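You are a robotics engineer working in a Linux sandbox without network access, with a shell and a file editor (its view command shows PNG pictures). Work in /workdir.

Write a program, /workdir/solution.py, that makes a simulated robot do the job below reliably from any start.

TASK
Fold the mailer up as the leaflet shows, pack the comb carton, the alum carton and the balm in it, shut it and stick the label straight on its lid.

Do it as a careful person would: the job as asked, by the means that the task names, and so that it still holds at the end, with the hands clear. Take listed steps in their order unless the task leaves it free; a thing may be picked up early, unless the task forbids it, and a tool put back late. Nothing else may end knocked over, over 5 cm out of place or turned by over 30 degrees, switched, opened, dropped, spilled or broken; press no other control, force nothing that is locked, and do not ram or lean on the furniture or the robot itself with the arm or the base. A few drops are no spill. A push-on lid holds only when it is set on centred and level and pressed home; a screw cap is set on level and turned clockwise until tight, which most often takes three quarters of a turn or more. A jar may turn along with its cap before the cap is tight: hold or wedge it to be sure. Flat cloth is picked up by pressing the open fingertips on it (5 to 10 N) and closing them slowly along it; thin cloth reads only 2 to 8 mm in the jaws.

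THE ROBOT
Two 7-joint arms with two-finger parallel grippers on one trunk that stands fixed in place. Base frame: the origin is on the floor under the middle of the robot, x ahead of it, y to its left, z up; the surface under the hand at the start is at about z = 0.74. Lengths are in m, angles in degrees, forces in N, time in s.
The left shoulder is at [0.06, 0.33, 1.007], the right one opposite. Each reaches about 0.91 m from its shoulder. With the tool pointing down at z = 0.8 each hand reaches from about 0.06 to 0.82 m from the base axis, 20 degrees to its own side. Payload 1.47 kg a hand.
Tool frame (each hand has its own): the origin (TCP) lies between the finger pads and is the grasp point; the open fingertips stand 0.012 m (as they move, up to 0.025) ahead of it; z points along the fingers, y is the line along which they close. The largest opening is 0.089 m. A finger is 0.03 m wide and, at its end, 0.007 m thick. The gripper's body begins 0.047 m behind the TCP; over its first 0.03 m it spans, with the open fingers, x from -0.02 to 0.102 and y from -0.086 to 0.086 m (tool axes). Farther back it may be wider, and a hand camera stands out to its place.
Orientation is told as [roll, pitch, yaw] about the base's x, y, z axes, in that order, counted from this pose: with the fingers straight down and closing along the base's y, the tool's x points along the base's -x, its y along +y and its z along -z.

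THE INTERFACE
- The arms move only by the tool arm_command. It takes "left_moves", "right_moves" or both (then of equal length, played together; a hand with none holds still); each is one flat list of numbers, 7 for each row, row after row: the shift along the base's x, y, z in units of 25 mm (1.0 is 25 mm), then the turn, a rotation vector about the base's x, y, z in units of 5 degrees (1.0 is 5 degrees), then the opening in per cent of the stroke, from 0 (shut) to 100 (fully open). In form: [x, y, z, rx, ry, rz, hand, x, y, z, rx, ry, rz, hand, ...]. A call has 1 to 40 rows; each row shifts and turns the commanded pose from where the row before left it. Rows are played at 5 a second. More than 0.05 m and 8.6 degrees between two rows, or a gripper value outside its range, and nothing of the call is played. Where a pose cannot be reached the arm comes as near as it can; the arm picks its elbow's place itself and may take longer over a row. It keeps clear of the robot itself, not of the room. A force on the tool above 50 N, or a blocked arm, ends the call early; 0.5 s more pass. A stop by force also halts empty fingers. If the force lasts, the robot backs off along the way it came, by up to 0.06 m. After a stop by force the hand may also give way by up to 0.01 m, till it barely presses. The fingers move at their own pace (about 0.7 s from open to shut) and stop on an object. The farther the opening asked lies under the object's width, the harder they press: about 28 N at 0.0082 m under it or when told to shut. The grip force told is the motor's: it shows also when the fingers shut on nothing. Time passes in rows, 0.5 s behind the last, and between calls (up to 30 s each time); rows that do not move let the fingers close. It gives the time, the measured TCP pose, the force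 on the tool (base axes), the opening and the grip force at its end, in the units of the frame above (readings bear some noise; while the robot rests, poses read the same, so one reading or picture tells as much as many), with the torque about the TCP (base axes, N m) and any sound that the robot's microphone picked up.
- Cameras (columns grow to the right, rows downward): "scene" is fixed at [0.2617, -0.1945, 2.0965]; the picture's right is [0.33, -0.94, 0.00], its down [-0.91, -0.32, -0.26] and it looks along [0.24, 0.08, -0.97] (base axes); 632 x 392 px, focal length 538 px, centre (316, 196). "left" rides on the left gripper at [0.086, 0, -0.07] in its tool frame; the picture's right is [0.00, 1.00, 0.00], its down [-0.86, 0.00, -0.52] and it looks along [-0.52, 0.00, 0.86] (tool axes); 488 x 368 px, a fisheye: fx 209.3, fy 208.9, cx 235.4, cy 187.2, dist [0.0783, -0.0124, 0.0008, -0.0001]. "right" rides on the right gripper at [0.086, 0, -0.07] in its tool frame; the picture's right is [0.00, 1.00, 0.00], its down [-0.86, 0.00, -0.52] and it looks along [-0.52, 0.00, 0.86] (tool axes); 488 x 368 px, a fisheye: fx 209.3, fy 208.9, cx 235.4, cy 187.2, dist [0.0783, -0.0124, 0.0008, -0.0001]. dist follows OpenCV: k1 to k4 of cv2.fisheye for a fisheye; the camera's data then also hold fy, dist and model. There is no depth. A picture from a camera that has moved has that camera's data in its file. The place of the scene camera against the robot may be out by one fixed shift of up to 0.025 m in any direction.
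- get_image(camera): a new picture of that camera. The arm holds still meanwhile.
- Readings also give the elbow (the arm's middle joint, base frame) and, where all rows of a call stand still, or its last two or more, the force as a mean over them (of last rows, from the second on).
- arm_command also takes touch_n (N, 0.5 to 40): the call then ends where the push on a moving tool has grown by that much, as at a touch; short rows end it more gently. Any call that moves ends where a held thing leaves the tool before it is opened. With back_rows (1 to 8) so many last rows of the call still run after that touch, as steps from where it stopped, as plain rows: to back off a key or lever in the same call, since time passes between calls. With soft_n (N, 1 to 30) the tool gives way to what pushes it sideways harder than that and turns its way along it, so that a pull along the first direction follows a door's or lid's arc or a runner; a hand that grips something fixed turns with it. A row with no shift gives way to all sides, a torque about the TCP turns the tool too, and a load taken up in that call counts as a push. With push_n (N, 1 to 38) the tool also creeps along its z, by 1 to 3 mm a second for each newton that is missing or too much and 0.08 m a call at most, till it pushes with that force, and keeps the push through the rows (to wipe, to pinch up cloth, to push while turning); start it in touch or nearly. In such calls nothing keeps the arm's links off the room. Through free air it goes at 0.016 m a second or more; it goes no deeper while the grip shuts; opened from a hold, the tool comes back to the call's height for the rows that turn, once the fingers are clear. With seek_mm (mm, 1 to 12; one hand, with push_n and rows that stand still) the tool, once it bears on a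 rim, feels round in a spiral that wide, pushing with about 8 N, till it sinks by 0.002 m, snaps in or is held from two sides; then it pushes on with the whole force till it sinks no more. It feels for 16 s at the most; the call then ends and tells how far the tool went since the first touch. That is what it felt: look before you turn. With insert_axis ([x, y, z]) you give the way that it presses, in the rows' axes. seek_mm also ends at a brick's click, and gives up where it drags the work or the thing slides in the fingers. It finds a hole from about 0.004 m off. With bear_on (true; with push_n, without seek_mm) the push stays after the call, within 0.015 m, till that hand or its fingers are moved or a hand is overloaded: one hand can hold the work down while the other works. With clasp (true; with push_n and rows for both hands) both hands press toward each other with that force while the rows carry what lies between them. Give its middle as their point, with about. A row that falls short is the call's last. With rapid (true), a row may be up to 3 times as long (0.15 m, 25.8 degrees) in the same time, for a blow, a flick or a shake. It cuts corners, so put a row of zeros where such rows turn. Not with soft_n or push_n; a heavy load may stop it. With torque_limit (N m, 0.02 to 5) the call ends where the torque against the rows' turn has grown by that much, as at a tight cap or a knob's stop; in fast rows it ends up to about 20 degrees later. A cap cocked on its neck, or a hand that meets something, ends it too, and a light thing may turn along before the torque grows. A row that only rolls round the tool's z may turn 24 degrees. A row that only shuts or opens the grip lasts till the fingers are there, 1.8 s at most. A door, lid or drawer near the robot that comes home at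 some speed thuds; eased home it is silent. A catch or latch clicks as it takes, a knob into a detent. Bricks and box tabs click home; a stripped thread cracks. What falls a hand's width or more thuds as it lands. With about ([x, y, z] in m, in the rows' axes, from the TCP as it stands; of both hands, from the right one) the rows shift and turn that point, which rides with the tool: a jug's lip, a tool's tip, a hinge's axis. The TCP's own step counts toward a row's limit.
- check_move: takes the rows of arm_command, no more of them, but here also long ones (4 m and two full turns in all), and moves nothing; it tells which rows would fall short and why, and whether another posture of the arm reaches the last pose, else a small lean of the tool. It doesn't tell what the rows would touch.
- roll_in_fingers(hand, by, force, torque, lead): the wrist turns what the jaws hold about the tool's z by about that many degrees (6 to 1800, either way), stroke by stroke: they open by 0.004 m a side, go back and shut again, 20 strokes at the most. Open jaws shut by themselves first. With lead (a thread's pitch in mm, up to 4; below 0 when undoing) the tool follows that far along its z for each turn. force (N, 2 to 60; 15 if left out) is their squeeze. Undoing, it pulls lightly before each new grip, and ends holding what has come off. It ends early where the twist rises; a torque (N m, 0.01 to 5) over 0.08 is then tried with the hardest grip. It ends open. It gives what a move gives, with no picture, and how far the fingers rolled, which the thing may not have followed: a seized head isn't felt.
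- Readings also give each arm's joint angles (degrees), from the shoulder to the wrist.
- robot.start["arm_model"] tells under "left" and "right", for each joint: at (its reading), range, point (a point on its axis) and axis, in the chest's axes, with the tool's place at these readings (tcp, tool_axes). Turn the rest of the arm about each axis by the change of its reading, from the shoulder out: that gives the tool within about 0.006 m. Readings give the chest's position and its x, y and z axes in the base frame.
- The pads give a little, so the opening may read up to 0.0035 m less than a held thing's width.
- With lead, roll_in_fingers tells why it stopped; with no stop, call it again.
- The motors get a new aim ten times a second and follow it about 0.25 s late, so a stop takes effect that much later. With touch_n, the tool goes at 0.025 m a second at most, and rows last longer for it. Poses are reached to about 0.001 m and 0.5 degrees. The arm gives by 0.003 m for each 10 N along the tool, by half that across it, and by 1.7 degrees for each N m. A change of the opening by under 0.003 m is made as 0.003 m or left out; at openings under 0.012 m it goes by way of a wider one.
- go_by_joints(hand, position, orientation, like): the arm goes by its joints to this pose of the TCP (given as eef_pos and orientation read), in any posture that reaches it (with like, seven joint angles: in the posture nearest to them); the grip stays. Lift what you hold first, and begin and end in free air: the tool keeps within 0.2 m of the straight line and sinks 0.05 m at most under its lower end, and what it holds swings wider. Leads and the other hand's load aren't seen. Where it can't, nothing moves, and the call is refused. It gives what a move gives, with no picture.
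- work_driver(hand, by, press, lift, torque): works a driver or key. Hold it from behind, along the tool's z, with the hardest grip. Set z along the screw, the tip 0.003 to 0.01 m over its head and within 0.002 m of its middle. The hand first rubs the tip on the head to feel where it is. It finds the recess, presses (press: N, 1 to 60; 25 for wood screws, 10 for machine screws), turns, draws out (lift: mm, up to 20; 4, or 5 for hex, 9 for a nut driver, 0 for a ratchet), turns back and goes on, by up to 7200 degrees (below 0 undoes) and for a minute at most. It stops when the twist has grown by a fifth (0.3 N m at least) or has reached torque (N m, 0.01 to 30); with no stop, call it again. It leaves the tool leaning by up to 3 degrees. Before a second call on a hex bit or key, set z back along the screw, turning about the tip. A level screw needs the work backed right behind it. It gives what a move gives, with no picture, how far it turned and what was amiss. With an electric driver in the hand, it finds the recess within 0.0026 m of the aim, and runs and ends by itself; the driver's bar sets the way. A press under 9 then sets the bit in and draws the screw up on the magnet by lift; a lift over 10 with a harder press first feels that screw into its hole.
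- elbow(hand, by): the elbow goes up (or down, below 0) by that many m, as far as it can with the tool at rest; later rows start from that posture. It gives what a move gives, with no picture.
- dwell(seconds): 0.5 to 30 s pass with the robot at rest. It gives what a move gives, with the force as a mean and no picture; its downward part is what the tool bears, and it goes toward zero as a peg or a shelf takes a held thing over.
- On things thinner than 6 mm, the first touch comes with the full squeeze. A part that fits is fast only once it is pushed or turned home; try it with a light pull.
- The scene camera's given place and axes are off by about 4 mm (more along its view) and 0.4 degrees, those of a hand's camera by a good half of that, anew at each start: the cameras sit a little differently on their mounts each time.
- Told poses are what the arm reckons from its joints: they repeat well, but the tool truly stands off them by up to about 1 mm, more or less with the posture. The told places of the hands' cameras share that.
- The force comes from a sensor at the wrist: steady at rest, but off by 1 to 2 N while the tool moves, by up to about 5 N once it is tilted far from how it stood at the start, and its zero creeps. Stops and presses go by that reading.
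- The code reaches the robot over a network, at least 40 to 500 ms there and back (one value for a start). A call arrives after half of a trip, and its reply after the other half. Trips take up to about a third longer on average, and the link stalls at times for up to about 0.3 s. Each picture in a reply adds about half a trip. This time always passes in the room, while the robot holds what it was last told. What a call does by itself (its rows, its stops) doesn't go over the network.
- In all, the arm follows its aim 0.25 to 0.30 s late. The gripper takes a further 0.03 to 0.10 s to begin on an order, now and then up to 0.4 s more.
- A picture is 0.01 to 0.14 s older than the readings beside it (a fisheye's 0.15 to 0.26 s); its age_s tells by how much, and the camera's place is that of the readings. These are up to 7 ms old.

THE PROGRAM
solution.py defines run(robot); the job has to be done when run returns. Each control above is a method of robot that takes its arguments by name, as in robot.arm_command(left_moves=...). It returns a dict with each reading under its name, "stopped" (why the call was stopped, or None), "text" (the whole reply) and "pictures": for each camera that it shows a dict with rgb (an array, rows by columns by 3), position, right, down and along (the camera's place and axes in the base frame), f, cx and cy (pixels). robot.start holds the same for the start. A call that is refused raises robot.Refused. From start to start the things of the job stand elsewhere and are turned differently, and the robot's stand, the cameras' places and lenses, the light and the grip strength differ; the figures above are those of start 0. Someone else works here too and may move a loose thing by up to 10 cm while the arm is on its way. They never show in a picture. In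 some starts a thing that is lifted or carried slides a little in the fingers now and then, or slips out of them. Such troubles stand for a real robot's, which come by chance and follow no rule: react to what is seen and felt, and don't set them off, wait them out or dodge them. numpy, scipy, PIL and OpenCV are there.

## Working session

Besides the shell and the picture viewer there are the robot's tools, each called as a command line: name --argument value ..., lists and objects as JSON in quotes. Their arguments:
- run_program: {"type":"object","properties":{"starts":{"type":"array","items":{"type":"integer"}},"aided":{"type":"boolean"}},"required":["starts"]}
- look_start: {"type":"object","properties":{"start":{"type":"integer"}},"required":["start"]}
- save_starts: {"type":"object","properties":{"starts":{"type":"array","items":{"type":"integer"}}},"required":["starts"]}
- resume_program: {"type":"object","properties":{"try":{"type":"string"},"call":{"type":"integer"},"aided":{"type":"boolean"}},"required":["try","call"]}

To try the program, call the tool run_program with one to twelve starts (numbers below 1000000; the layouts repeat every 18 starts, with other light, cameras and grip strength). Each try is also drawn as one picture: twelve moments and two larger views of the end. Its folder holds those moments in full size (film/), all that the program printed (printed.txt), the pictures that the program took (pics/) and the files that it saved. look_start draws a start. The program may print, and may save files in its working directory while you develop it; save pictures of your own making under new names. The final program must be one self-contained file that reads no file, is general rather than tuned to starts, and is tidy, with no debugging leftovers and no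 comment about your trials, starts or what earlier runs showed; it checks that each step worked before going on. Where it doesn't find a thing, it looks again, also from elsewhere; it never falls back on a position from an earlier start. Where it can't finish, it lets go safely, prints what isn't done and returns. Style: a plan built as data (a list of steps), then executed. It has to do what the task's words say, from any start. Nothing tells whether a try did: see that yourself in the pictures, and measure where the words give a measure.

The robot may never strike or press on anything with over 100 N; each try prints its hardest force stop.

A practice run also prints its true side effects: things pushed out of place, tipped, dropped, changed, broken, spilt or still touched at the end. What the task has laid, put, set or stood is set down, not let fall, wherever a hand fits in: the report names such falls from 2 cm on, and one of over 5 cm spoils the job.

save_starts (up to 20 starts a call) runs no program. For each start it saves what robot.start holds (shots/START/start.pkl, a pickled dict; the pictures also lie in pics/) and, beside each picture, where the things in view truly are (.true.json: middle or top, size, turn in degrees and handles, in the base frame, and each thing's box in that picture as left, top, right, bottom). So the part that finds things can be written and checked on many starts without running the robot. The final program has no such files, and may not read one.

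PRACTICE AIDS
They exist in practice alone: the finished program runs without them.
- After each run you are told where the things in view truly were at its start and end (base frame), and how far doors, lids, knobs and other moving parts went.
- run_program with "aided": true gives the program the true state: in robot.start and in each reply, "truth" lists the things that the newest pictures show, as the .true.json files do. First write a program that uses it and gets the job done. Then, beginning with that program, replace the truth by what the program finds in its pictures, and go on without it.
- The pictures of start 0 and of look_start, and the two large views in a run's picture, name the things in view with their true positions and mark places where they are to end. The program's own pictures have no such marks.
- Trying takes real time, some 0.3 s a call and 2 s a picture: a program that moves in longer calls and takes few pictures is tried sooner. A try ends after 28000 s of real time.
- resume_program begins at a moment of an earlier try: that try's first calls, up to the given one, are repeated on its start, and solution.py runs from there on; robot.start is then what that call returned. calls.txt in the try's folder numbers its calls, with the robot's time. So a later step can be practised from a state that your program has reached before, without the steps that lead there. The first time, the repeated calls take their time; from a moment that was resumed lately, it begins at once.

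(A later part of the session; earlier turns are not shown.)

```bash
cd /workdir/runs; for r in 069_* 070_* 071_*; do echo "== $r"; grep ' tilted\| raised' $r/log.txt 2>/dev/null | sed 's/\[[-0-9,]*\] err \[[^]]*\]//' | cut -c1-130; done | grep -v "^$" | head -220
```

```text
== 069_start54
  445 tilted    fw=79/91 low=2/0 row=7/0 tilt14
  446 raised    fw=90/91 low=31/0 lwt=9/0 liw=8/0 row=1/0
  491 tilted  L[0,1,4]  row=5/0 rwt=3/0 riw=2/0 tilt16
  492 raised  L[-1,1,4]  row=48/0 rwt=7/0 riw=6/0
== 069_start55
  465 tilted  L[-5,1,2] R[7,-1,-1]  fw=82/90 low=-11/0 lwt=14/0 liw=16/0 row=6/0 tilt11
  466 raised  L[-2,1,3] R[5,-2,4]  fw=90/90 low=-0/0 lwt=12/0 liw=61/0 row=1/0
== 069_start56
  423 tilted  L[-3,2,0] R[3,-1,0]  fw=79/89 low=6/0 lwt=9/0 liw=8/0 tilt11
  424 raised  R[4,0,5]  fw=90/89 low=2/0 lwt=23/0 liw=43/0 tilt2
  473 tilted    fw=76/90 bw=59/60 lwt=34/19 liw=75/3 row=7/0 tilt18
  474 raised    fw=90/90 lfe=85/82 lwt=34/19 liw=75/3 row=1/0
  527 tilted    fw=73/90 low=2/56 liw=23/3 row=20/0 tilt20
  528 raised  R[2,-1,4]  fw=89/90 low=2/56 liw=23/3 row=19/0
  566 tilted    fw=72/90 lwt=23/45 liw=24/-0 rfe=77/82 row=21/0 tilt20
  567 raised    fw=89/90 low=11/1 lwt=31/45 liw=40/-0 row=21/0
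  603 tilted    fw=73/89 low=4/18 liw=40/4 row=21/0 tilt20
  604 raised  R[0,0,3]  fw=89/89 low=7/18 liw=42/4 row=21/0
== 069_start57
  419 tilted  L[-5,1,2] R[5,-2,0]  fw=82/90 lwt=13/0 liw=13/0 tilt9
  420 raised  L[-9,-2,13] R[12,-3,6]  fw=90/90 lwt=1/0 liw=59/0
  457 tilted    fw=77/90 bw=60/61 lwt=-0/30 liw=32/0 row=7/0 tilt17
  458 raised  R[0,0,3]  fw=89/90 low=13/-1 lwt=7/30 liw=54/0 row=1/0
== 069_start58
  408 tilted    fw=82/90 row=4/0 tilt8
  409 raised  R[1,0,2]  fw=90/90 row=1/0
  445 tilted    fw=76/90 row=7/0 tilt17
  446 raised  R[1,0,4]  fw=90/90 low=31/-1 lwt=10/-1 liw=9/-1 row=1/0
  491 tilted  L[0,0,4]  tilt18
  492 raised  L[-2,-1,6]  row=49/0 rwt=7/0 riw=6/0
== 069_start59
  416 tilted    fw=84/89 row=4/0 tilt7
  417 raised  R[0,-1,3]  fw=90/89 row=1/0
  454 tilted    fw=77/90 bw=60/60 lfe=84/82 row=7/0 tilt17
  455 raised  R[1,-1,4]  fw=90/90 low=31/0 lwt=9/-0 liw=8/-0 row=1/0
  501 tilted  L[0,0,4]  row=4/0 rwt=2/0 riw=2/0 tilt17
  502 raised  L[-1,-1,6]  rfe=85/82 row=50/0 rwt=7/0 riw=6/0
== 069_start60
  396 tilted    fw=77/90 bw=60/60 row=7/0 tilt17
  397 raised  R[1,0,4]  fw=90/90 low=32/1 lwt=8/-1 liw=8/-1 row=1/0
  445 tilted  L[-4,1,4] R[4,0,3]  row=-14/0 rwt=20/0 riw=27/0 tilt12
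  446 raised  L[-4,0,4]  row=17/0 rwt=22/0 riw=55/0
  499 tilted  L[1,-1,4]  rfe=85/82 rbe=76/82 riw=65/1 tilt22
  500 raised  L[-1,-1,5]  riw=65/1
  551 tilted  L[1,0,3]  row=67/51 rwt=43/46 riw=42/1 tilt22
  552 raised  L[-2,0,6]  rfe=84/82 row=42/51 rwt=39/46 riw=42/1
  602 tilted    row=70/50 rwt=41/46 riw=35/1 tilt22
  603 raised  L[-1,0,4]  row=45/50 rwt=38/46 riw=37/1
  651 tilted  L[0,-1,3]  rfe=86/82 rwt=29/47 riw=73/2 tilt22
  652 raised  L[0,0,4]  row=41/51 rwt=29/47 riw=73/2
== 069_start61
  410 tilted  L[-6,1,1] R[7,-1,-1]  fw=85/90 bw=58/59 low=-11/0 lwt=14/0 liw=14/0 row=4/0 tilt7
  411 raised  L[-11,-3,14] R[14,-5,9]  fw=90/90 low=-0/0 lwt=1/0 liw=58/0 row=1/0
  449 tilted    fw=77/90 lwt=0/32 liw=33/1 row=8/0 tilt17
  450 raised  R[2,0,5]  fw=90/90 low=13/-1 lwt=8/32 liw=56/1 row=1/0
  502 tilted    fw=77/91 lfe=84/82 liw=76/1 row=7/0 tilt17
  503 raised  R[1,-2,6]  fw=90/91 liw=76/1 row=1/0
  556 tilted    fw=72/90 lfe=84/82 low=10/23 liw=27/5 rfe=76/82 row=21/0 tilt20
  557 raised  R[1,0,3]  fw=89/90 low=14/23 lwt=29/20 liw=30/5 row=21/0
  606 tilted    fw=74/90 lfe=96/82 low=8/21 liw=40/10 row=19/0 tilt19
  607 raised  R[1,-1,5]  fw=90/90 lfe=96/82 low=8/21 liw=40/10 row=18/0
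== 069_start62
  384 tilted  L[-5,1,1] R[4,-1,-1]  fw=80/90 low=4/0 lwt=13/0 liw=12/0 tilt10
  385 raised  L[-2,1,2] R[4,0,6]  fw=90/90 low=1/0 lwt=21/0 liw=48/0
  472 tilted  L[-4,-1,0] R[3,1,2]  row=-21/0 rwt=21/0 riw=32/0 tilt11
  473 raised  L[-1,-1,3]  row=0/0 rwt=5/0 riw=21/0
  509 tilted  L[1,0,3]  rfe=84/82 row=-5/9 riw=21/4 tilt23
  510 raised  L[-4,-1,7]  row=33/9 rwt=14/4 riw=37/4
  559 tilted    rfe=85/82 rwt=34/19 riw=75/3 tilt22
  560 raised  L[-1,0,4]  rwt=34/19 riw=75/3
  609 tilted  L[1,-1,3]  row=41/51 rwt=32/-1 riw=75/-1 tilt22
  610 raised  L[-1,-1,4]  row=41/51 rwt=32/-1 riw=75/-1
  661 tilted    riw=31/2 tilt22
  662 raised  L[-2,0,2]  riw=31/2
== 069_start64
  364 tilted    fw=82/89 row=3/0 tilt8
  365 raised    fw=89/89 row=1/0
  402 tilted    fw=76/90 row=7/0 tilt17
  403 raised  R[1,-1,4]  fw=90/90 low=32/1 lwt=9/-0 liw=8/-1 row=1/0
  449 tilted  L[0,1,2]  row=4/0 rwt=2/0 tilt17
  450 raised  L[-2,0,5]  row=49/0 rwt=7/0 riw=6/0
== 069_start65
  392 tilted    fw=79/90 low=3/0 row=6/0 tilt13
  393 raised    fw=90/90 low=31/0 lwt=9/0 liw=8/0 row=1/0
  440 tilted  L[0,1,3]  tilt12
  441 raised  L[-2,-1,6] 
  476 tilted    tilt22
  477 raised  L[-1,0,4]  rfe=85/82 row=50/1 rwt=7/0 riw=6/0
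== 069_start67
  423 tilted    fw=80/90 bw=59/59 tilt10
  424 raised  R[0,0,2]  fw=90/90
== 070_start54
  404 tilted -0.2   fw=77/90 row=7/0 tilt17
  405 raised  R[2,0,4]  fw=89/90 low=32/0 lwt=9/0 liw=8/0 row=1/0
  451 tilted -1.0 L[1,0,4]  tilt22
  452 raised  L[-1,0,4]  rfe=85/82 row=49/0 rwt=7/0 riw=6/0
== 070_start55
  469 tilted -0.7   fw=76/90 bw=60/60 row=7/0 tilt17
  470 raised    fw=90/90 low=31/2 lwt=9/-1 liw=8/-1 row=1/0
  512 tilted 7.4 L[-4,0,0] R[4,0,2]  row=-5/0 rwt=18/0 riw=23/0 tilt9
  542 tilted -0.1 L[0,-1,3]  row=0/5 rwt=5/3 tilt22
  543 raised  L[-2,-1,6]  rfe=85/80 row=45/5 rwt=10/3 riw=13/3
== 070_start56
  400 tilted 12.3 L[-6,1,1] R[6,-1,-1]  fw=82/90 low=-10/0 lwt=15/0 liw=16/0 row=4/0 tilt9
  431 tilted -0.1   fw=77/89 low=-0/3 lwt=2/-0 row=7/0 tilt17
  432 raised  R[3,0,6]  fw=90/89 low=28/3 lwt=10/-0 liw=14/-0 row=1/0
  474 tilted 0.1   tilt22
  475 raised  L[-1,1,3]  rfe=85/75 row=49/0 rwt=7/0 riw=6/0
== 070_start57
  420 tilted 0.0   fw=76/90 row=7/0 tilt17
  421 raised    fw=89/90 low=31/0 lwt=9/0 liw=8/0 row=1/0
  465 tilted -1.0   tilt22
  466 raised  L[-3,0,5]  row=50/0 rwt=7/0 riw=6/0
== 070_start58
  440 tilted -0.3   fw=77/90 row=7/0 tilt17
  441 raised  R[0,1,3]  fw=90/90 low=32/-1 lwt=8/-1 liw=8/-1 row=1/0
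  492 tilted -0.1 L[0,0,4]  tilt22
  493 raised  L[-3,-1,6]  rfe=85/80 row=49/0 rwt=7/0 riw=6/0
== 070_start59
  441 tilted -0.2   fw=69/89 tilt21
  442 raised  R[1,0,3]  fw=89/89
  481 tilted 0.4   fw=76/90 row=7/0 tilt17
  482 raised  R[1,2,4]  fw=90/90 low=32/1 lwt=8/-0 liw=8/-1 row=0/0
  527 tilted -0.1 L[0,0,3]  tilt22
  528 raised  L[-2,-1,5]  rfe=85/80 row=50/0 rwt=7/0 riw=6/0
== 070_start60
  367 tilted 0.1   fw=76/90 row=7/0 tilt17
  368 raised  R[1,0,3]  fw=89/90 low=32/0 lwt=9/0 liw=8/0 row=1/0
  412 tilted 6.8 L[-4,-1,0] R[3,0,2]  row=-8/0 rwt=21/0 riw=25/0 tilt10
  443 tilted 1.2 L[-1,-1,3]  row=0/5 rwt=7/3 tilt22
  444 raised  L[-3,-1,6]  row=44/5 rwt=14/3 riw=15/3
== 070_start61
  401 tilted -0.1   fw=81/90 row=4/0 tilt10
  402 raised    fw=89/90 row=1/0
  442 tilted -0.2   fw=77/90 row=7/0 tilt17
  443 raised  R[0,0,5]  fw=90/90 low=31/-0 lwt=9/-1 liw=8/-1 row=1/0
  487 tilted -1.1 L[1,0,4]  tilt22
  488 raised  L[-2,0,3]  rfe=85/80 row=49/0 rwt=7/0 riw=6/0
== 070_start62
  445 tilted -0.2   fw=77/90 row=7/0 tilt17
  446 raised  R[1,-1,4]  fw=90/90 low=31/1 lwt=9/-1 liw=8/-1 row=1/0
  490 tilted 9.6 L[-5,0,1] R[4,1,2]  row=-14/0 rwt=19/0 riw=26/0 tilt9
  520 tilted -1.2 L[1,1,3]  row=0/3 rwt=5/13 riw=9/-2 tilt22
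  521 raised  L[-3,0,5]  rfe=84/82 row=44/3 rwt=12/13 riw=16/-2
== 070_start64
  361 tilted 0.5   fw=75/90 row=7/0 tilt18
  362 raised    fw=89/90 low=31/0 lwt=9/0 liw=8/0 row=1/0
  440 tilted 0.2   tilt22
  441 raised    row=49/2 rwt=7/0 riw=6/0
== 070_start65
  388 tilted -0.7   fw=76/90 row=7/0 tilt18
  389 raised  R[1,0,4]  fw=88/90 low=29/0 lwt=12/0 liw=10/0 row=1/0 tilt2
  436 tilted -1.9 L[2,0,4]  tilt22
  437 raised  L[-3,-2,7]  row=50/0 rwt=7/0 riw=6/0
== 070_start67
  405 tilted -0.5   fw=77/90 row=8/0 tilt17
  406 raised  R[1,-1,3]  fw=90/90 low=31/0 lwt=9/0 liw=8/0 row=1/0
  452 tilted -0.5 L[0,0,4]  tilt22
  453 raised  L[-2,0,5]  rfe=85/80 row=49/0 rwt=7/0 riw=6/0
== 071_start54
  416 tilted -0.6   fw=76/90 row=7/0 tilt17
  417 raised    fw=90/90 low=32/0 lwt=9/0 liw=8/0 row=1/0
  464 tilted -0.9 L[1,0,4]  tilt22
  465 raised  L[-2,-1,5]  row=48/0 rwt=7/0 riw=6/0
== 071_start55
  466 tilted -0.2   fw=77/90 row=7/0 tilt17
  467 raised  R[1,-1,4]  fw=90/90 low=31/0 lwt=9/0 liw=8/0 row=1/0
  510 tilted 0.5   tilt22
  511 raised    row=51/0 rwt=7/0 riw=6/0
== 071_start56
  381 tilted 0.2   fw=77/90 row=7/0 tilt17
  382 raised  R[1,1,3]  fw=90/90 low=32/0 lwt=9/0 liw=8/0 row=1/0
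  424 tilted -0.9 L[1,0,4]  tilt22
  425 raised  L[-2,-1,6]  row=49/0 rwt=7/0 riw=6/0
== 071_start57
  403 tilted -0.5   fw=76/90 row=7/0 tilt18
  404 raised    fw=90/90 low=30/0 lwt=9/0 liw=8/0 row=1/0
  448 tilted -0.4 L[1,0,4]  tilt22
  449 raised  L[-3,0,5]  row=49/0 rwt=7/0 riw=6/0
== 071_start58
  413 tilted 0.3   fw=77/90 row=7/0 tilt17
  414 raised  R[0,0,3]  fw=90/90 low=31/0 lwt=9/0 liw=8/0 row=1/0
  460 tilted -0.4   tilt22
  461 raised  L[-1,-1,3]  rfe=85/75 row=50/0 rwt=7/0 riw=6/0
== 071_start59
  432 tilted 0.1   fw=76/90 row=7/0 tilt17
  433 raised  R[1,0,2]  fw=90/90 low=32/0 lwt=9/0 liw=8/0 row=1/0
  477 tilted -1.1 L[1,-1,3]  tilt22
  478 raised  L[-1,-1,4]  row=49/0 rwt=7/0 riw=6/0
== 071_start60
  383 tilted 5.5 L[-3,0,0] R[3,0,0]  fw=73/90 bw=59/60 rfe=80/82 row=2/0 tilt17
  415 tilted 0.4   fw=77/90 row=7/0 tilt17
  416 raised  R[1,1,3]  fw=89/90 low=31/-1 lwt=9/-0 liw=8/-0 row=1/0
  461 tilted -0.1   tilt22
  462 raised  L[-1,0,4]  rfe=85/82 row=51/0 rwt=7/0 riw=6/0
== 071_start61
  388 tilted -0.0   fw=77/90 row=7/0 tilt17
  389 raised  R[1,-1,3]  fw=90/90 low=31/0 lwt=9/0 liw=8/0 row=1/0
  437 tilted -0.2 L[1,0,3]  tilt22
  438 raised  L[-1,0,4]  rfe=85/82 row=49/0 rwt=7/0 riw=6/0
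== 071_start62
  382 tilted 0.4   fw=77/90 row=8/0 tilt17
  383 raised  R[1,2,2]  fw=90/90 low=31/0 lwt=9/0 liw=8/0 row=1/0
  427 tilted 0.2   tilt22
  428 raised  L[-1,-1,3]  row=50/0 rwt=7/0 riw=6/0
== 071_start64
  366 tilted 0.0   fw=75/90 row=6/0 tilt18
  367 raised    fw=89/90 low=31/0 lwt=9/0 liw=8/0 row=1/0
  416 tilted -0.3 L[0,0,4]  rfe=71/82 tilt22
  417 raised  L[0,0,3]  row=16/0 rwt=63/0 riw=11/0
  454 tilted -0.5 L[0,0,3]  rfe=85/82 tilt22
  455 raised  L[-1,0,5]  row=17/3 rwt=68/40 riw=8/-5
== 071_start65
  393 tilted -1.1   fw=78/89 row=8/0 tilt17
  394 raised  R[1,-2,4]  fw=90/89 low=31/0 lwt=9/0 liw=8/0 row=1/0
  440 tilted -0.8   tilt22
  441 raised  L[-1,0,3]  rfe=85/80 row=50/0 rwt=7/0 riw=6/0
== 071_start67
  403 tilted -0.2   fw=77/90 row=8/0 tilt17
```

```bash
cd /workdir/dev; cat src/p5_job.py; sed -n '/^def tr(/,/^def /p' dev_tail.py 2>/dev/null | head -60; ls
```

```text
# ---------------------------------------------------------------- the workplace

SQUARE = -90.0    # the mailer's yaw when its front wall faces the robot
SIDE_PANELS = ("outer", "top", "inner")


def side_folds(s, *angles):
    return {(panel, s): angle for panel, angle in zip(SIDE_PANELS, angles)}


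def rests(name):
    """The folds at which a panel may have come to rest."""
    if "outer" in name:    # a side lies flat or kinked, has sprung back or is locked
        shapes = (0, 0, 0), (0, 15, 0), (0, 30, 0), (0, 45, 0), (50, 45, 60), (90, 86, 94)
        return [side_folds(name[1], *shape) for shape in shapes]
    return [{name: angle} for angle in range(-25, 91, 5)]


class Job:
    """The hands, the cameras and all that has been seen so far."""

    def __init__(self, robot):
        self.rig = Rig(robot)
        self.hands = dict(zip(SIDES, self.rig.hands))
        self.cameras = {hand.name: Camera(robot.start["pictures"][hand.name]["rgb"])
                        for hand in self.hands.values()}
        self.mailer = {}      # its state, as last seen
        self.folds = {}       # the angles that its creased panels are expected at
        self.room = None
        self.goods = {}       # the frame of each good that is not packed yet
        self.feeder = None    # the frame of the label on its feeder
        self.lifted = set()   # the names of the things that have been on their way to the box
        self.clicks = {}      # how many had been heard when the work on each side began
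        self.views = []

    @property
    def place(self):
        return np.array([self.mailer[name] for name in ("x", "y", "yaw")])

    @property
    def box(self):
        return Frame(*self.place)

    def photograph(self, *sides):
        self.rig.call("dwell", seconds=0.5)
        self.views = []
        for side in sides or SIDES:
            name = self.hands[side].name
            self.rig.call("get_image", camera=name)
            self.views.append(View(self.rig.reply["pictures"][name], self.cameras[name]))
        return self.views

    def expect(self, folds):
        self.folds.update(folds)
        self.mailer.update(folds)

    def look(self, *unsure):
        """Find the mailer's place and folds anew; the unsure panels may be at any angle."""
        views, choices = self.photograph(), [rests(name) for name in unsure]
        unsure = [name for choice in choices for name in choice[0]]
        slack = {"x": 4, "y": 4, "yaw": 2, "lid": 2, **dict.fromkeys([*self.folds, *unsure], 4)}

        def merit(state):
            confirmed, denied = agreement(MAILER, state, views)
            surprises = [abs(state.get(name, 0) - expected.get(name, 0)) for name in unsure]
            return confirmed - 2 * denied - np.minimum(surprises, 24).sum() / 3

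        for radius, turn, step in ((0, 0, 0), (24, 8, 3), (120, 30, 8), (240, 180, 14)):
            expected = {**self.mailer, **self.folds}
            guesses = [search(MAILER, expected, views, radius, turn, step) if radius else expected]
            for choice in choices:
                guesses.append(max(({**guesses[-1], **rest} for rest in choice), key=merit))
            state = max((fit(MAILER, guess, views, slack) for guess in guesses), key=merit)
            confirmed, denied = agreement(MAILER, state, views)
            if confirmed > 30 + 4 * denied:
                self.mailer = state
                self.folds.update({name: state[name] for name in unsure})
                return
        raise Trouble("the mailer does not look as expected")

    def sight_goods(self):
        """Note where the latest pictures show the goods, and tell which ones they show."""
        seen = {good: find_good(good, self.views, self.room) for good in self.goods}
        seen = {good: frame for good, frame in seen.items() if frame}
        self.goods.update(seen)
        return seen

    def fly(self, side, pose):
        """Take a hand over everything on the table to a pose given in the base frame."""
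        top = MAILER.points(self.mailer)[:, 2].max() - TABLE
        self.let_go(side)
        self.hands[side].fly(pose, max(top, FEEDER_TOP) + 75)

    def stand_off(self, *sides, away=190):
        """Lift hands clear of the mailer, to where their cameras see it."""
        for s in sides:
            spot = (max(self.mailer["x"] - 20, 400), self.mailer["y"] - away * s, TABLE + 250)
            pose = tips_at(spot, leaning(15, -s * Y, -s * Y))
            if self.hands[s].strayed_from(pose):
                self.fly(s, pose)

    def let_go(self, side):
        hand = self.hands[side]
        if hand.holds == "grip":
            level, hand.carries = hand.carries, None
            if level:    # a tilted mailer is set down first
                hand.go(level, step=8)
            hand.grip(40)
            self.expect({"front": 90 if self.folds.get(("outer", LEFT), 0) > 70 else 74})
        elif hand.holds == "astride":
            hand.grip(FULL_OPENING)
        elif hand.holds:
            hand.shift((hand.pose.p[2] - hand.aim.p[2] + 35 - fingers_ahead(hand.aim.w)) * Z)
            hand.grip(0)
        if hand.holds:
            hand.holds = None
            hand.withdraw(80)

    def press_down(self, s, u, v, w, force, look=True):
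        """Pin the mailer to the table with the fingertips of hand s."""
        hand, R = self.hands[s], leaning(12, s * X, s * X)

        def above(z, opening=0):
            return self.box(tips_at((u, v, CARD + z), R, opening, (15, 0, 0)))

        self.fly(s, above(85))
        if look:
            self.look()
        hand.go(above(85), above(9))
        hand.go(above(6, w), above(1.5, w))
        hand.holds = "floor"
        hand.bear(force)

    def grip_front_wall(self, s, u):
        """Hold the mailer by its front wall with hand s, its floor lightly on the table."""
        hand = self.hands[s]
        if hand.holds == "grip":
            return

        def at(v, z, w):
            return self.box(tips_at((s * u, v - FLOOR_V, z), leaning(15, s * X, s * X), w))

        self.fly(s, at(-6, 85, 44))
        self.look("front")
        hand.go(at(-6, 75, 44), at(-6, 30, 44))
        hand.go(at(0, 30, 14))
        hand.holds = "grip"
        hand.grip(0)
        need(1 < hand.pose.w < 5, "the fingers missed the front wall")
        hand.bear(4)
        self.expect({"front": 90})
        self.look()

    def press_wall(self, s, wall):
        """Pin the box to the table by the top edge of its "front" wall or of its "side" wall s."""
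        hand = self.hands[s]
        spot, out, lean, w, force = {
            "side": ((s * 84.7, -20, WALL_TOP), s * X, 18, 16, 18),
            "front": ((0, -FLOOR_V - CARD / 2, WALL_TOP), -Y, 16, 40, 25)}[wall]
        if hand.holds == wall:
            return

        def above(z, aside=0):
            return self.box(tips_at(spot + z * Z + aside * out, leaning(lean, out, out), w, (-6, 0, 0)))

        self.fly(s, above(50, 30))
        self.look()
        hand.go(above(12), above(2))
        hand.holds = wall
        hand.bear(force)
        self.look()
brief
cam.py
chk.py
dv.py
ed.py
geo.py
last
lib.py
mk
mock.py
old
pics
py
s
sheet
src
st1.py
st2.py
st3.py
st4.py
st5.py
st6.py
st7.py
wrap.py
```

```bash
cd /workdir/runs; for s in 65 67 54 56; do echo "=== $s"; sed -n '/<14 /,$p' 071_start$s/log.txt | grep -v "^     " | cut -c1-210 | head -48; done
```

```text
=== 65
  482 <14 stand_back_wall @467 [461,52,-90] err [0.9,1.5,0.4]
  488 look 142/3 [461,52,-89] err [1.0,1.6,0.5] bw=89/90
  GOODS set comb[1,-14,11]y-2t0 alum[-280,-90,8]y-35t0 balm[-277,4,8]y177t0
  516 inbox comb carton 0.81 [-2,-11,19] R[0,1,12] [462,52,-89] err [-0.5,-0.4,0.7]
  516 <15 pack @482 [462,52,-89] err [-0.5,-0.4,0.7]
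INJECT drop -35
  GOODS dropped comb[1,-10,11]y-2t0 alum[-47,-3,26]y75t0 balm[-276,-1,8]y178t0
PRINT Trying to pack the alum carton: the load slipped from the fingers (injected).
  547 look 203/0 [463,53,-90] err [1.7,0.7,0.8]
  553 look 165/5 [463,53,-90] err [1.8,0.7,1.1]
  567 inbox alum carton 0.9 [-48,-5,35] R[1,-2,16] [463,53,-90] err [1.0,0.9,0.9]
   stop 569 stopped in row 3 (left hand): the force on the tool changed by as much as was asked; the c
  570 touched [-48,-16,34] R[1,-2,17] [463,53,-90] err [1.0,0.9,-0.1]
  571 dragged [-29,-12,34] L[-4,-1,5] R[1,-2,17] [463,53,-90] err [1.0,0.9,-0.1]
  575 inbox alum carton 0.92 [-29,-1,35] R[2,-2,16] [463,53,-90] err [1.0,0.9,-0.1]
  GOODS settled True comb[2,-10,11]y-3t0 alum[-28,1,26]y74t0 balm[-276,3,8]y177t0
  576 <16 pack @516 [463,53,-90] err [1.0,0.9,-0.1]
INJECT drop -70
  GOODS dropped comb[2,-10,11]y-2t0 alum[-28,1,26]y74t0 balm[-62,-12,57]y-81t62
PRINT Trying to pack the balm: the load slipped from the fingers (injected).
  622 look 134/8 [464,53,-90] err [1.7,1.2,0.1]
  627 inbox balm 0.53 [-58,-11,35] R[1,-2,15] [464,53,-90] err [1.7,1.2,0.1]
   stop 629 stopped in row 1 (left hand): the force on the tool changed by as much as was asked; the c
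  630 touched [-54,-19,82] R[1,-2,17] [464,53,-90] err [1.7,1.2,0.1]
  631 dragged [10,-13,75] R[1,-2,17] [464,53,-90] err [1.7,1.2,0.1]
  635 inbox balm 0.07 [-12,-14,35] R[1,-2,16] [464,53,-90] err [1.7,1.2,0.1]
  GOODS settled False comb[2,-9,11]y-2t0 alum[-27,2,26]y75t0 balm[8,-10,35]y-97t159
  648 look 168/0 [464,53,-90] err [2.1,1.2,-0.1]
  GOODS slid comb[3,-9,11]y-2t0 alum[-30,3,26]y78t0 balm[18,17,21]y-113t154
PRINT Trying to pack the balm: the balm is nowhere to be seen.
PRINT Trying to pack the balm: the balm is nowhere to be seen.
PRINT Trying to pack the balm: the balm is nowhere to be seen.
  770 <17 pack @576 [465,-21,-90] err [1.4,1.0,0.5]
FAILED 17 pack the balm
wall 03:04 03:46 cpu 185
=== 67
  493 <14 stand_back_wall @478 [461,22,-91] err [1.3,-0.2,0.2]
  499 look 167/0 [461,23,-91] err [1.1,0.7,0.1] bw=89/89
  GOODS set comb[1,-13,11]y-3t0 alum[-333,41,8]y-156t0 balm[-321,-54,8]y-76t0
  527 inbox comb carton 0.6 [0,-6,19] R[0,1,12] [462,23,-91] err [-2.5,-0.0,2.2] l=-1/3 rwt=83/86
  527 <15 pack @493 [462,23,-91] err [-2.5,-0.0,2.2] l=-1/3
  549 look 136/0 [466,22,-94] err [1.8,-0.9,-0.6]
INJECT drop -20
  GOODS dropped comb[1,-10,11]y-3t0 alum[-27,-4,26]y-101t0 balm[-319,-67,8]y-74t0
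PRINT Trying to pack the alum carton: the load slipped from the fingers (injected).
  579 inbox alum carton 0.89 [-27,-6,35] R[2,-3,17] [465,24,-93] err [0.9,0.9,0.1]
  GOODS settled True comb[1,-10,11]y-3t0 alum[-27,-4,26]y-101t0
  580 <16 pack @527 [465,24,-93] err [0.9,0.9,0.1]
  601 look 140/0 [466,22,-93] err [2.2,-1.1,-0.5]
INJECT drop -64
  GOODS dropped comb[2,-10,11]y-3t0 alum[-27,-4,26]y-101t0 balm[-67,-4,29]y88t89
PRINT Trying to pack the balm: the load slipped from the fingers (injected).
  631 inbox balm 0.16 [-59,-4,35] R[0,-1,16] [465,25,-93] err [1.4,0.9,0.3]
   stop 633 stopped in row 2 (left hand): the force on the tool changed by as much as was asked; the c
  634 touched [-55,-14,55] R[1,-2,18] [465,25,-93] err [1.4,0.9,0.3]
  635 dragged [8,-13,34] R[1,-1,17] [465,25,-93] err [1.4,0.9,0.3]
  639 inbox balm 0.08 [-36,-8,35] R[1,-1,16] [465,25,-93] err [0.4,0.9,0.3]
  GOODS settled False comb[4,-10,11]y-2t0 alum[-22,-5,26]y-97t0 balm[-54,-4,28]y133t124
  GOODS slid comb[4,-10,11]y-3t0 alum[-22,-5,26]y-97t0 balm[-54,-3,28]y133t125
PRINT Trying to pack the balm: the balm is nowhere to be seen.
PRINT Trying to pack the balm: the balm is nowhere to be seen.
PRINT Trying to pack the balm: the balm is nowhere to be seen.
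  774 <17 pack @580 [463,-51,-92] err [0.7,-0.1,-0.2]
FAILED 17 pack the balm
wall 03:03 03:45 cpu 165
=== 54
  505 <14 stand_back_wall @490 [467,1,-91] err [0.4,-1.2,0.3]
  511 look 164/1 [467,1,-91] err [0.1,-0.8,0.2] bw=89/90
  NEED 530 the fingers missed the comb carton < run:2017 carry_out:1893 pack:1591 pick_up:1478
PRINT Trying to pack the comb carton: the fingers missed the comb carton.
INJECT drop -20
  GOODS dropped comb[-29,-31,75]y-3t1 alum[-360,-20,8]y115t0 balm[-328,201,8]y137t0
PRINT Trying to pack the comb carton: the load slipped from the fingers (injected).
  616 inbox comb carton 1.39 [-9,-27,19] R[1,-3,18] [469,1,-91] err [0.3,-1.8,-0.3]
   stop 618 stopped in row 1 (left hand): the force on the tool changed by as much as was asked; the c
  619 touched [-10,-27,83] R[0,-3,19] [469,1,-91] err [0.3,-1.8,-0.3]
  620 dragged [-1,-14,78] R[1,-4,19] [469,1,-91] err [0.3,-1.8,-0.3]
  624 inbox comb carton 0.7 [-37,-23,19] R[0,-3,19] [469,1,-91] err [-0.7,-1.8,-0.3]
   stop 626 stopped in row 1 (left hand): the force on the tool changed by as much as was asked; the c
  627 touched [-37,-25,88] R[0,-3,18] [469,1,-91] err [-0.7,-2.8,-0.3]
  628 dragged [0,-15,68] R[0,-3,18] [469,1,-91] err [-0.7,-2.8,-0.3]
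  632 inbox comb carton 0.21 [1,-18,19] R[0,-2,17] [469,1,-91] err [-0.7,-2.8,-0.3]
  GOODS settled True comb[-19,-25,11]y-1t0 alum[-358,-22,8]y115t0 balm[-326,199,8]y137t0
  633 <15 pack @505 [469,1,-91] err [-0.7,-2.8,-0.3]
  654 look 135/0 [472,0,-92] err [1.4,-3.2,-0.0]
  GOODS set comb[-18,-26,11]y0t0 alum[-24,4,21]y-90t21 balm[-330,193,8]y138t0
  662 inbox alum carton 0.44 [-27,-1,35]  [472,0,-92] err [1.4,-3.2,-0.0]
  662 <16 pack @633 [472,0,-92] err [1.4,-3.2,-0.0]
  678 look 129/1 [474,-3,-92] err [3.1,-5.5,-0.4]
INJECT drop -85
  GOODS dropped comb[-18,-26,11]y0t0 alum[-24,7,20]y-90t19 balm[-211,-15,8]y11t180
PRINT Trying to pack the balm: the load slipped from the fingers (injected).
  688 look 182/0 [472,1,-92] err [0.6,-1.8,0.4]
  707 inbox balm 0.0  R[1,-3,15] [471,2,-92] err [0.4,-1.3,-0.6]
  GOODS settled False comb[-19,-25,11]y-1t0 alum[-24,12,19]y-91t18 balm[-211,-12,8]y10t180
  737 look 173/0 [470,-74,-92] err [0.7,-1.7,-0.7]
  GOODS slid comb[-19,-25,11]y-1t0 alum[-24,12,19]y-91t18 balm[-286,-11,8]y10t180
PRINT Trying to pack the balm: the balm is nowhere to be seen.
PRINT Trying to pack the balm: the balm is nowhere to be seen.
PRINT Trying to pack the balm: the balm is nowhere to be seen.
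  843 <17 pack @662 [470,-73,-92] err [0.8,-1.2,-0.7]
FAILED 17 pack the balm
wall 03:04 03:49 cpu 206
=== 56
  464 <14 stand_back_wall @449 [411,92,-90] err [1.1,-0.3,-0.2]
  470 look 145/0 [411,92,-90] err [0.9,0.1,-0.3] bw=89/89
INJECT drop -35
  GOODS dropped comb[-46,-23,47]y179t45 alum[-352,-86,8]y-4t0 balm[-262,86,8]y-84t0
PRINT Trying to pack the comb carton: the load slipped from the fingers (injected).
  528 inbox comb carton 0.79 [-48,-21,19] R[2,-2,16] [412,91,-91] err [0.5,-0.1,0.5]
   stop 530 stopped in row 2 (left hand): the force on the tool changed by as much as was asked; the c
  531 touched [-48,-21,77] R[1,-1,14] [412,91,-91] err [1.5,-1.1,-0.5]
  532 dragged [1,-14,46] R[2,-2,15] [412,91,-91] err [1.5,-1.1,-0.5]
  536 inbox comb carton 0.75 [-49,-21,19] R[1,-2,15] [412,91,-91] err [1.5,-1.1,-0.5]
   stop 538 stopped in row 2 (left hand): the force on the tool changed by as much as was asked; the c
  539 touched [-48,-22,76] R[0,-1,14] [412,91,-91] err [1.5,-2.1,-0.5]
  540 dragged [0,-14,46] R[0,-1,14] [412,91,-91] err [1.5,-2.1,-0.5]
  544 inbox comb carton 0.75 [-49,-22,19] R[0,-1,14] [412,91,-91] err [0.5,-2.1,-0.5]
   stop 546 stopped in row 2 (left hand): the force on the tool changed by as much as was asked; the c
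  547 touched [-48,-22,74] R[1,-2,15] [412,91,-91] err [1.5,-2.1,-0.5]
  548 dragged [1,-14,44] R[1,-1,15] [412,91,-91] err [1.5,-2.1,-0.5]
  552 inbox comb carton 0.7 [-50,-22,19] R[0,-1,14] [412,91,-91] err [0.5,-2.1,-0.5]
   stop 554 stopped in row 2 (left hand): the force on the tool changed by as much as was asked; the c
  555 touched [-50,-23,75] R[1,-1,14] [412,91,-91] err [0.5,-3.1,-0.5]
  556 dragged [-1,-14,46] R[0,-1,14] [412,91,-91] err [0.5,-3.1,-0.5]
  560 inbox comb carton 0.69 [-50,-22,19] R[1,-1,14] [412,91,-91] err [0.5,-3.1,-0.5]
   stop 562 stopped in row 2 (left hand): the force on the tool changed by as much as was asked; the c
  563 touched [-50,-23,75] R[1,0,13] [412,91,-91] err [0.5,-4.1,-0.5]
  564 dragged [-1,-13,46] R[1,0,12] [412,91,-91] err [0.5,-4.1,-0.5]
  GOODS settled True comb[-46,-26,48]y-180t45 alum[-347,-93,8]y-3t0 balm[-260,80,8]y-83t0
  567 <15 pack @464 [412,91,-91] err [0.5,-4.1,-0.5]
  588 look 109/0 [412,92,-91] err [1.3,-2.2,-0.2]
   stop 591 stopped in row 1 (left hand): the force on the tool changed by as much as was asked; the c
  GOODS set comb[-30,-24,42]y-180t37 alum[2,12,30]y89t46 balm[-240,83,8]y-82t0
  596 inbox alum carton 0.49 [-24,0,35]  [412,92,-91] err [7.3,-25.2,0.8]
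  596 <16 pack @567 [412,92,-91] err [7.3,-25.2,0.8]
INJECT drop -78
  GOODS dropped comb[-30,-24,42]y-179t37 alum[2,12,30]y89t46 balm[-155,-18,8]y-93t180
PRINT Trying to pack the balm: the load slipped from the fingers (injected).
  644 inbox balm 0.0  R[3,-3,18] [406,118,-92] err [0.5,-0.3,0.4]
  GOODS settled False comb[-30,-25,42]y-179t37 alum[2,11,30]y89t46 balm[-154,-19,8]y-93t180
  GOODS slid comb[-30,-26,42]y-180t37 alum[3,11,30]y90t45 balm[-228,-21,8]y-93t180
PRINT Trying to pack the balm: the balm is nowhere to be seen.
PRINT Trying to pack the balm: the balm is nowhere to be seen.
PRINT Trying to pack the balm: the balm is nowhere to be seen.
  780 <17 pack @596 [406,43,-91] err [1.2,-0.8,0.6]
FAILED 17 pack the balm
wall 03:04 03:48 cpu 199
```

```bash
cd /workdir/dev; cat src/p8_pack.py
```

```text
# ---------------------------------------------------------------- packing

CARRY_HEIGHT = 42.0                   # of the fingertips, for a good on its way over the table
LENGTHWISE = tool(Z, heading(177))    # the tool's axes for fingers that lie along the box


def best_grasp(job, good, leans):
    """The left hand's best pose for taking a good by its long sides, and the room that it lacks.

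    A positive lean takes the wrist toward the side that the camera is on.
    """
    hand, frame, options = job.hands[LEFT], job.goods[good], []
    things = np.vstack([MAILER.points(job.mailer),
                        *(other.top(job.goods[other]) for other in job.goods if other != good)])
    things = np.vstack([things[things[:, 2] > TABLE + 5], [0, 0, 0]])
    for lean in leans:
        for angle in range(0, 360, 30) if good == BALM else (frame.yaw, frame.yaw + 180):
            pose = tips_at(frame.origin + max(8, 4 + 15 * sin(abs(lean))) * Z,
                           leaning(lean, heading(angle), heading(angle)), good.width + 18)
            body = pose.p + np.array([(112, 0, -60), (0, 70, -60), (0, -70, -60)]) @ pose.R.T
            lack = max(0, -clearance(pose, things))
            cost = (2 * lack + hand.arm.posture(pose)[0] + np.linalg.norm(between(hand.aim, pose)[1]) / 100
                    + max(0, 10 - job.room.grid.at(job.room.clear, body).min()) / 2)
            options.append((cost, pose, lack))
    return min(options, key=lambda option: option[0])[1:]


def pick_up(job, good, leans):
    hand = job.hands[LEFT]
    grasp, lack = best_grasp(job, good, leans)
    for _ in range(5):
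        job.fly(LEFT, grasp.plus(62 * Z))
        job.photograph(LEFT)
        if good not in job.sight_goods():
            job.goods[good] = seek(job, good)
        grasp, lack = best_grasp(job, good, leans)
        if not hand.strayed_from(grasp.plus(62 * Z), 20, 15):
            break
    else:
        raise Trouble(f"the {good.name} does not lie still")
    need(lack < 6, f"there is no room for the fingers beside the {good.name}")
    hand.go(grasp.plus(40 * Z), grasp.plus(15 * Z))
    hand.go(grasp, touch_n=10)
    need(not hand.strayed_from(grasp, 4), f"the fingers did not get down beside the {good.name}")
    hand.go(grasp.opened(good.width + 2).plus(Z))
    hand.grip(0)
    need(abs(hand.pose.w - good.width + 1.5) < 4, f"the fingers missed the {good.name}")
    hand.carries = hand.aim
    hand.shift((CARRY_HEIGHT - GOOD_HEIGHT / 2) * Z)


def set_down(hand, pose):
    """Lower a good to the pose, or until it stands on something, and let go of it."""
    hand.go(pose.plus(20 * Z), step=18)
    hand.go(pose, touch_n=8)
    need(hand.pose.w > 10, "the load slipped from the fingers")
    hand.carries = None
    hand.grip(hand.pose.w + 7)


def seek(job, good):
    """Look for a good from several places above the table."""
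    for x, y, twist in ((460, 330, 0), (430, 300, -110), (560, 150, 60), (400, 430, 90)):
        job.fly(LEFT, tips_at((x, y, TABLE + 250), tool(Z, heading(twist))))
        frame = find_good(good, job.photograph(), job.room)
        if frame:
            return frame
    raise Trouble(f"the {good.name} is nowhere to be seen")


def set_aside(job, good, aside):
    """Move a good to the nearest free spot that lies some way `aside`, as that map tells."""
    hand, room, xy = job.hands[LEFT], job.room, job.room.grid.xy
    pick_up(job, good, (10, -25))
    start = job.goods[good].origin[:2]
    margin = np.min([aside - 20, room.clear - 110, room.inside - 25] + [
        np.linalg.norm(xy - frame.origin[:2], axis=2) - other.length / 2 - 35
        for other, frame in job.goods.items() if other != good], 0) - good.length / 2
    reach = np.linalg.norm(xy - hand.arm.shoulder[:2], axis=2)
    cost = (np.linalg.norm(xy - start, axis=2)
            + 20 * ((-margin).clip(0) + (abs(reach - 440) - 130).clip(0)))
    shift = np.array([*(xy.reshape(-1, 2)[cost.argmin()] - start), 0])
    hand.shift(shift, step=25)
    set_down(hand, hand.carries.plus(shift - Z))
    job.goods[good] = Frame(*(start + shift[:2]), job.goods[good].yaw)
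    hand.shift(70 * Z)


def slide_box(job, distance):
    """Take the box by its front wall and slide it to the right."""
    job.stand_off(LEFT)
    job.grip_front_wall(RIGHT, 38)
    job.hands[RIGHT].shift(job.box.R @ X * distance, step=10)
    job.mailer.update(zip("xy", job.box.point(distance * X)))
    job.stand_off(RIGHT)
    job.look()


def spot_in_box(job, good):
    """Where in the box (u, v) a new picture from the left hand shows the good, if it does."""
    view, top = job.photograph(LEFT)[0], CARD + GOOD_HEIGHT * (1 if good == COMB else 2)
    spots = np.array([[(u, v, top) for u in range(-80, 75, 2)] for v in range(-40, 41, 2)])
    shown = spots[view.sample(good.colour, view.project(job.box.point(spots))) > 0.5]
    tr('inbox', good.name, round(4 * len(shown) / good.length / good.width, 2), _r(shown.mean(0)) if len(shown) else '')
    return tuple(shown.mean(0)[:2]) if 4 * len(shown) > 0.12 * good.length * good.width else None


def settle(job, good):
    """Whether a good that has slipped lies in the box; if so, a fingertip drags it to its place."""
    hand, last_u = job.hands[LEFT], 8    # farther right, the hands would meet

    def above(u, v, z):
        return job.box(tips_at((u, v, z), LENGTHWISE))

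    job.press_wall(RIGHT, "side")
    job.fly(LEFT, above(last_u, -28, 120))
    for _ in range(5):
        spot = spot_in_box(job, good)
        if not spot:
            return False
        du, dv = np.subtract(good.place[:2], spot)
        if abs(du) < (3 if good == COMB else 8) and dv < 6:    # the wings and the flap have room
            break
        u, v = max(-55, min(spot[0], last_u, last_u - du)), np.clip(-14 - dv, -27, -14)
        end = min(u + du, last_u)
        hand.go(above(u, v, 95))
        hand.go(above(u, v, 14), touch_n=3)
        tr('touched', _r(job.box.local(hand.tips())))
        hand.push(4, -Z, *[hand.aim] * 3, hand.aim.plus(job.box.R @ (end - u, -14 - v, 0)), step=3)
        tr('dragged', _r(job.box.local(hand.tips())))
        hand.ease_off(15 * Z)
        hand.go(above(end, -20, 100), above(last_u, -28, 120))
    return True


def pack(job, good):
    """Set a good down in the box: the comb on its floor, the others on the comb."""
    hand, lengthwise = job.hands[LEFT], good == COMB
    lean, (u, v, z) = 0 if lengthwise else 15, good.place
    R, lane = (LENGTHWISE, -30) if lengthwise else (leaning(lean, -Y, -Y), -15)

    def at(*point):
        return job.box(tips_at(point, R, good.width)).opened(0)

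    if good.name in job.lifted:
        lying = job.sight_goods().get(good)
        if not lying or np.linalg.norm(lying.origin - job.box.origin) < 170:
            if settle(job, good):
                del job.goods[good]
                return
            slide_box(job, 75)    # it may lie or lean against the wall
            job.sight_goods()
        job.lifted.remove(good.name)
    if best_grasp(job, good, [lean])[1] > 3:
        set_aside(job, good, job.room.grid.distance_from([at_places(job.place, FOR_THE_REST.room)]))
    if lengthwise:
        job.press_wall(RIGHT, "side")    # the knuckles will lean on the lid and turn the box a little
    else:
        job.stand_off(RIGHT)
    pick_up(job, good, [lean])
    job.lifted.add(good.name)
    hand.shift(job.box.R @ (min(0, -260 - job.box.local(hand.aim.p)[0]), 0, 0))
    hand.go(*hand.crossing(at(-260, lane, CARRY_HEIGHT)), at(-250, lane, 60))
    if not job.hands[RIGHT].holds:
        job.look()
    way_in = [at(-170, lane, 90), at(u, lane, 90), at(u, v + 4, 84), at(u, v + 4, 52)]
    hand.go(*way_in, step=18)
    set_down(hand, at(u, v, z))
    hand.go(*(pose.opened(hand.aim.w) for pose in way_in[:0:-1]), step=20)
    need(spot_in_box(job, good), f"the {good.name} is not in the box")
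    del job.goods[good]
```

```bash
cd /workdir/runs; grep -H "slipped\|label" 0[5-7]*/printed.txt | grep -v injected | cut -c1-170 | head -50
```

```text
068_start54/printed.txt:Trying to pack the balm: the load slipped from the fingers.
068_start54/printed.txt:The mailer is folded, packed, shut and labelled.
068_start55/printed.txt:The mailer is folded, packed, shut and labelled.
068_start56/printed.txt:The mailer is folded, packed, shut and labelled.
068_start57/printed.txt:The mailer is folded, packed, shut and labelled.
068_start58/printed.txt:The mailer is folded, packed, shut and labelled.
068_start59/printed.txt:The mailer is folded, packed, shut and labelled.
068_start60/printed.txt:Trying to pack the alum carton: the load slipped from the fingers.
068_start60/printed.txt:Not done: pack the alum carton; pack the balm; crease the tuck flap; turn the left wing in; turn the right wing in; shut the lid; lay the label on
068_start61/printed.txt:The mailer is folded, packed, shut and labelled.
068_start62/printed.txt:The mailer is folded, packed, shut and labelled.
068_start64/printed.txt:The mailer is folded, packed, shut and labelled.
068_start65/printed.txt:The mailer is folded, packed, shut and labelled.
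068_start67/printed.txt:Trying to lay the mailer square to the robot: the load slipped from the fingers.
068_start67/printed.txt:Not done: roll and lock the right side; stand the back wall upright; pack the comb carton; pack the alum carton; pack the balm; crease the tuck fl
```

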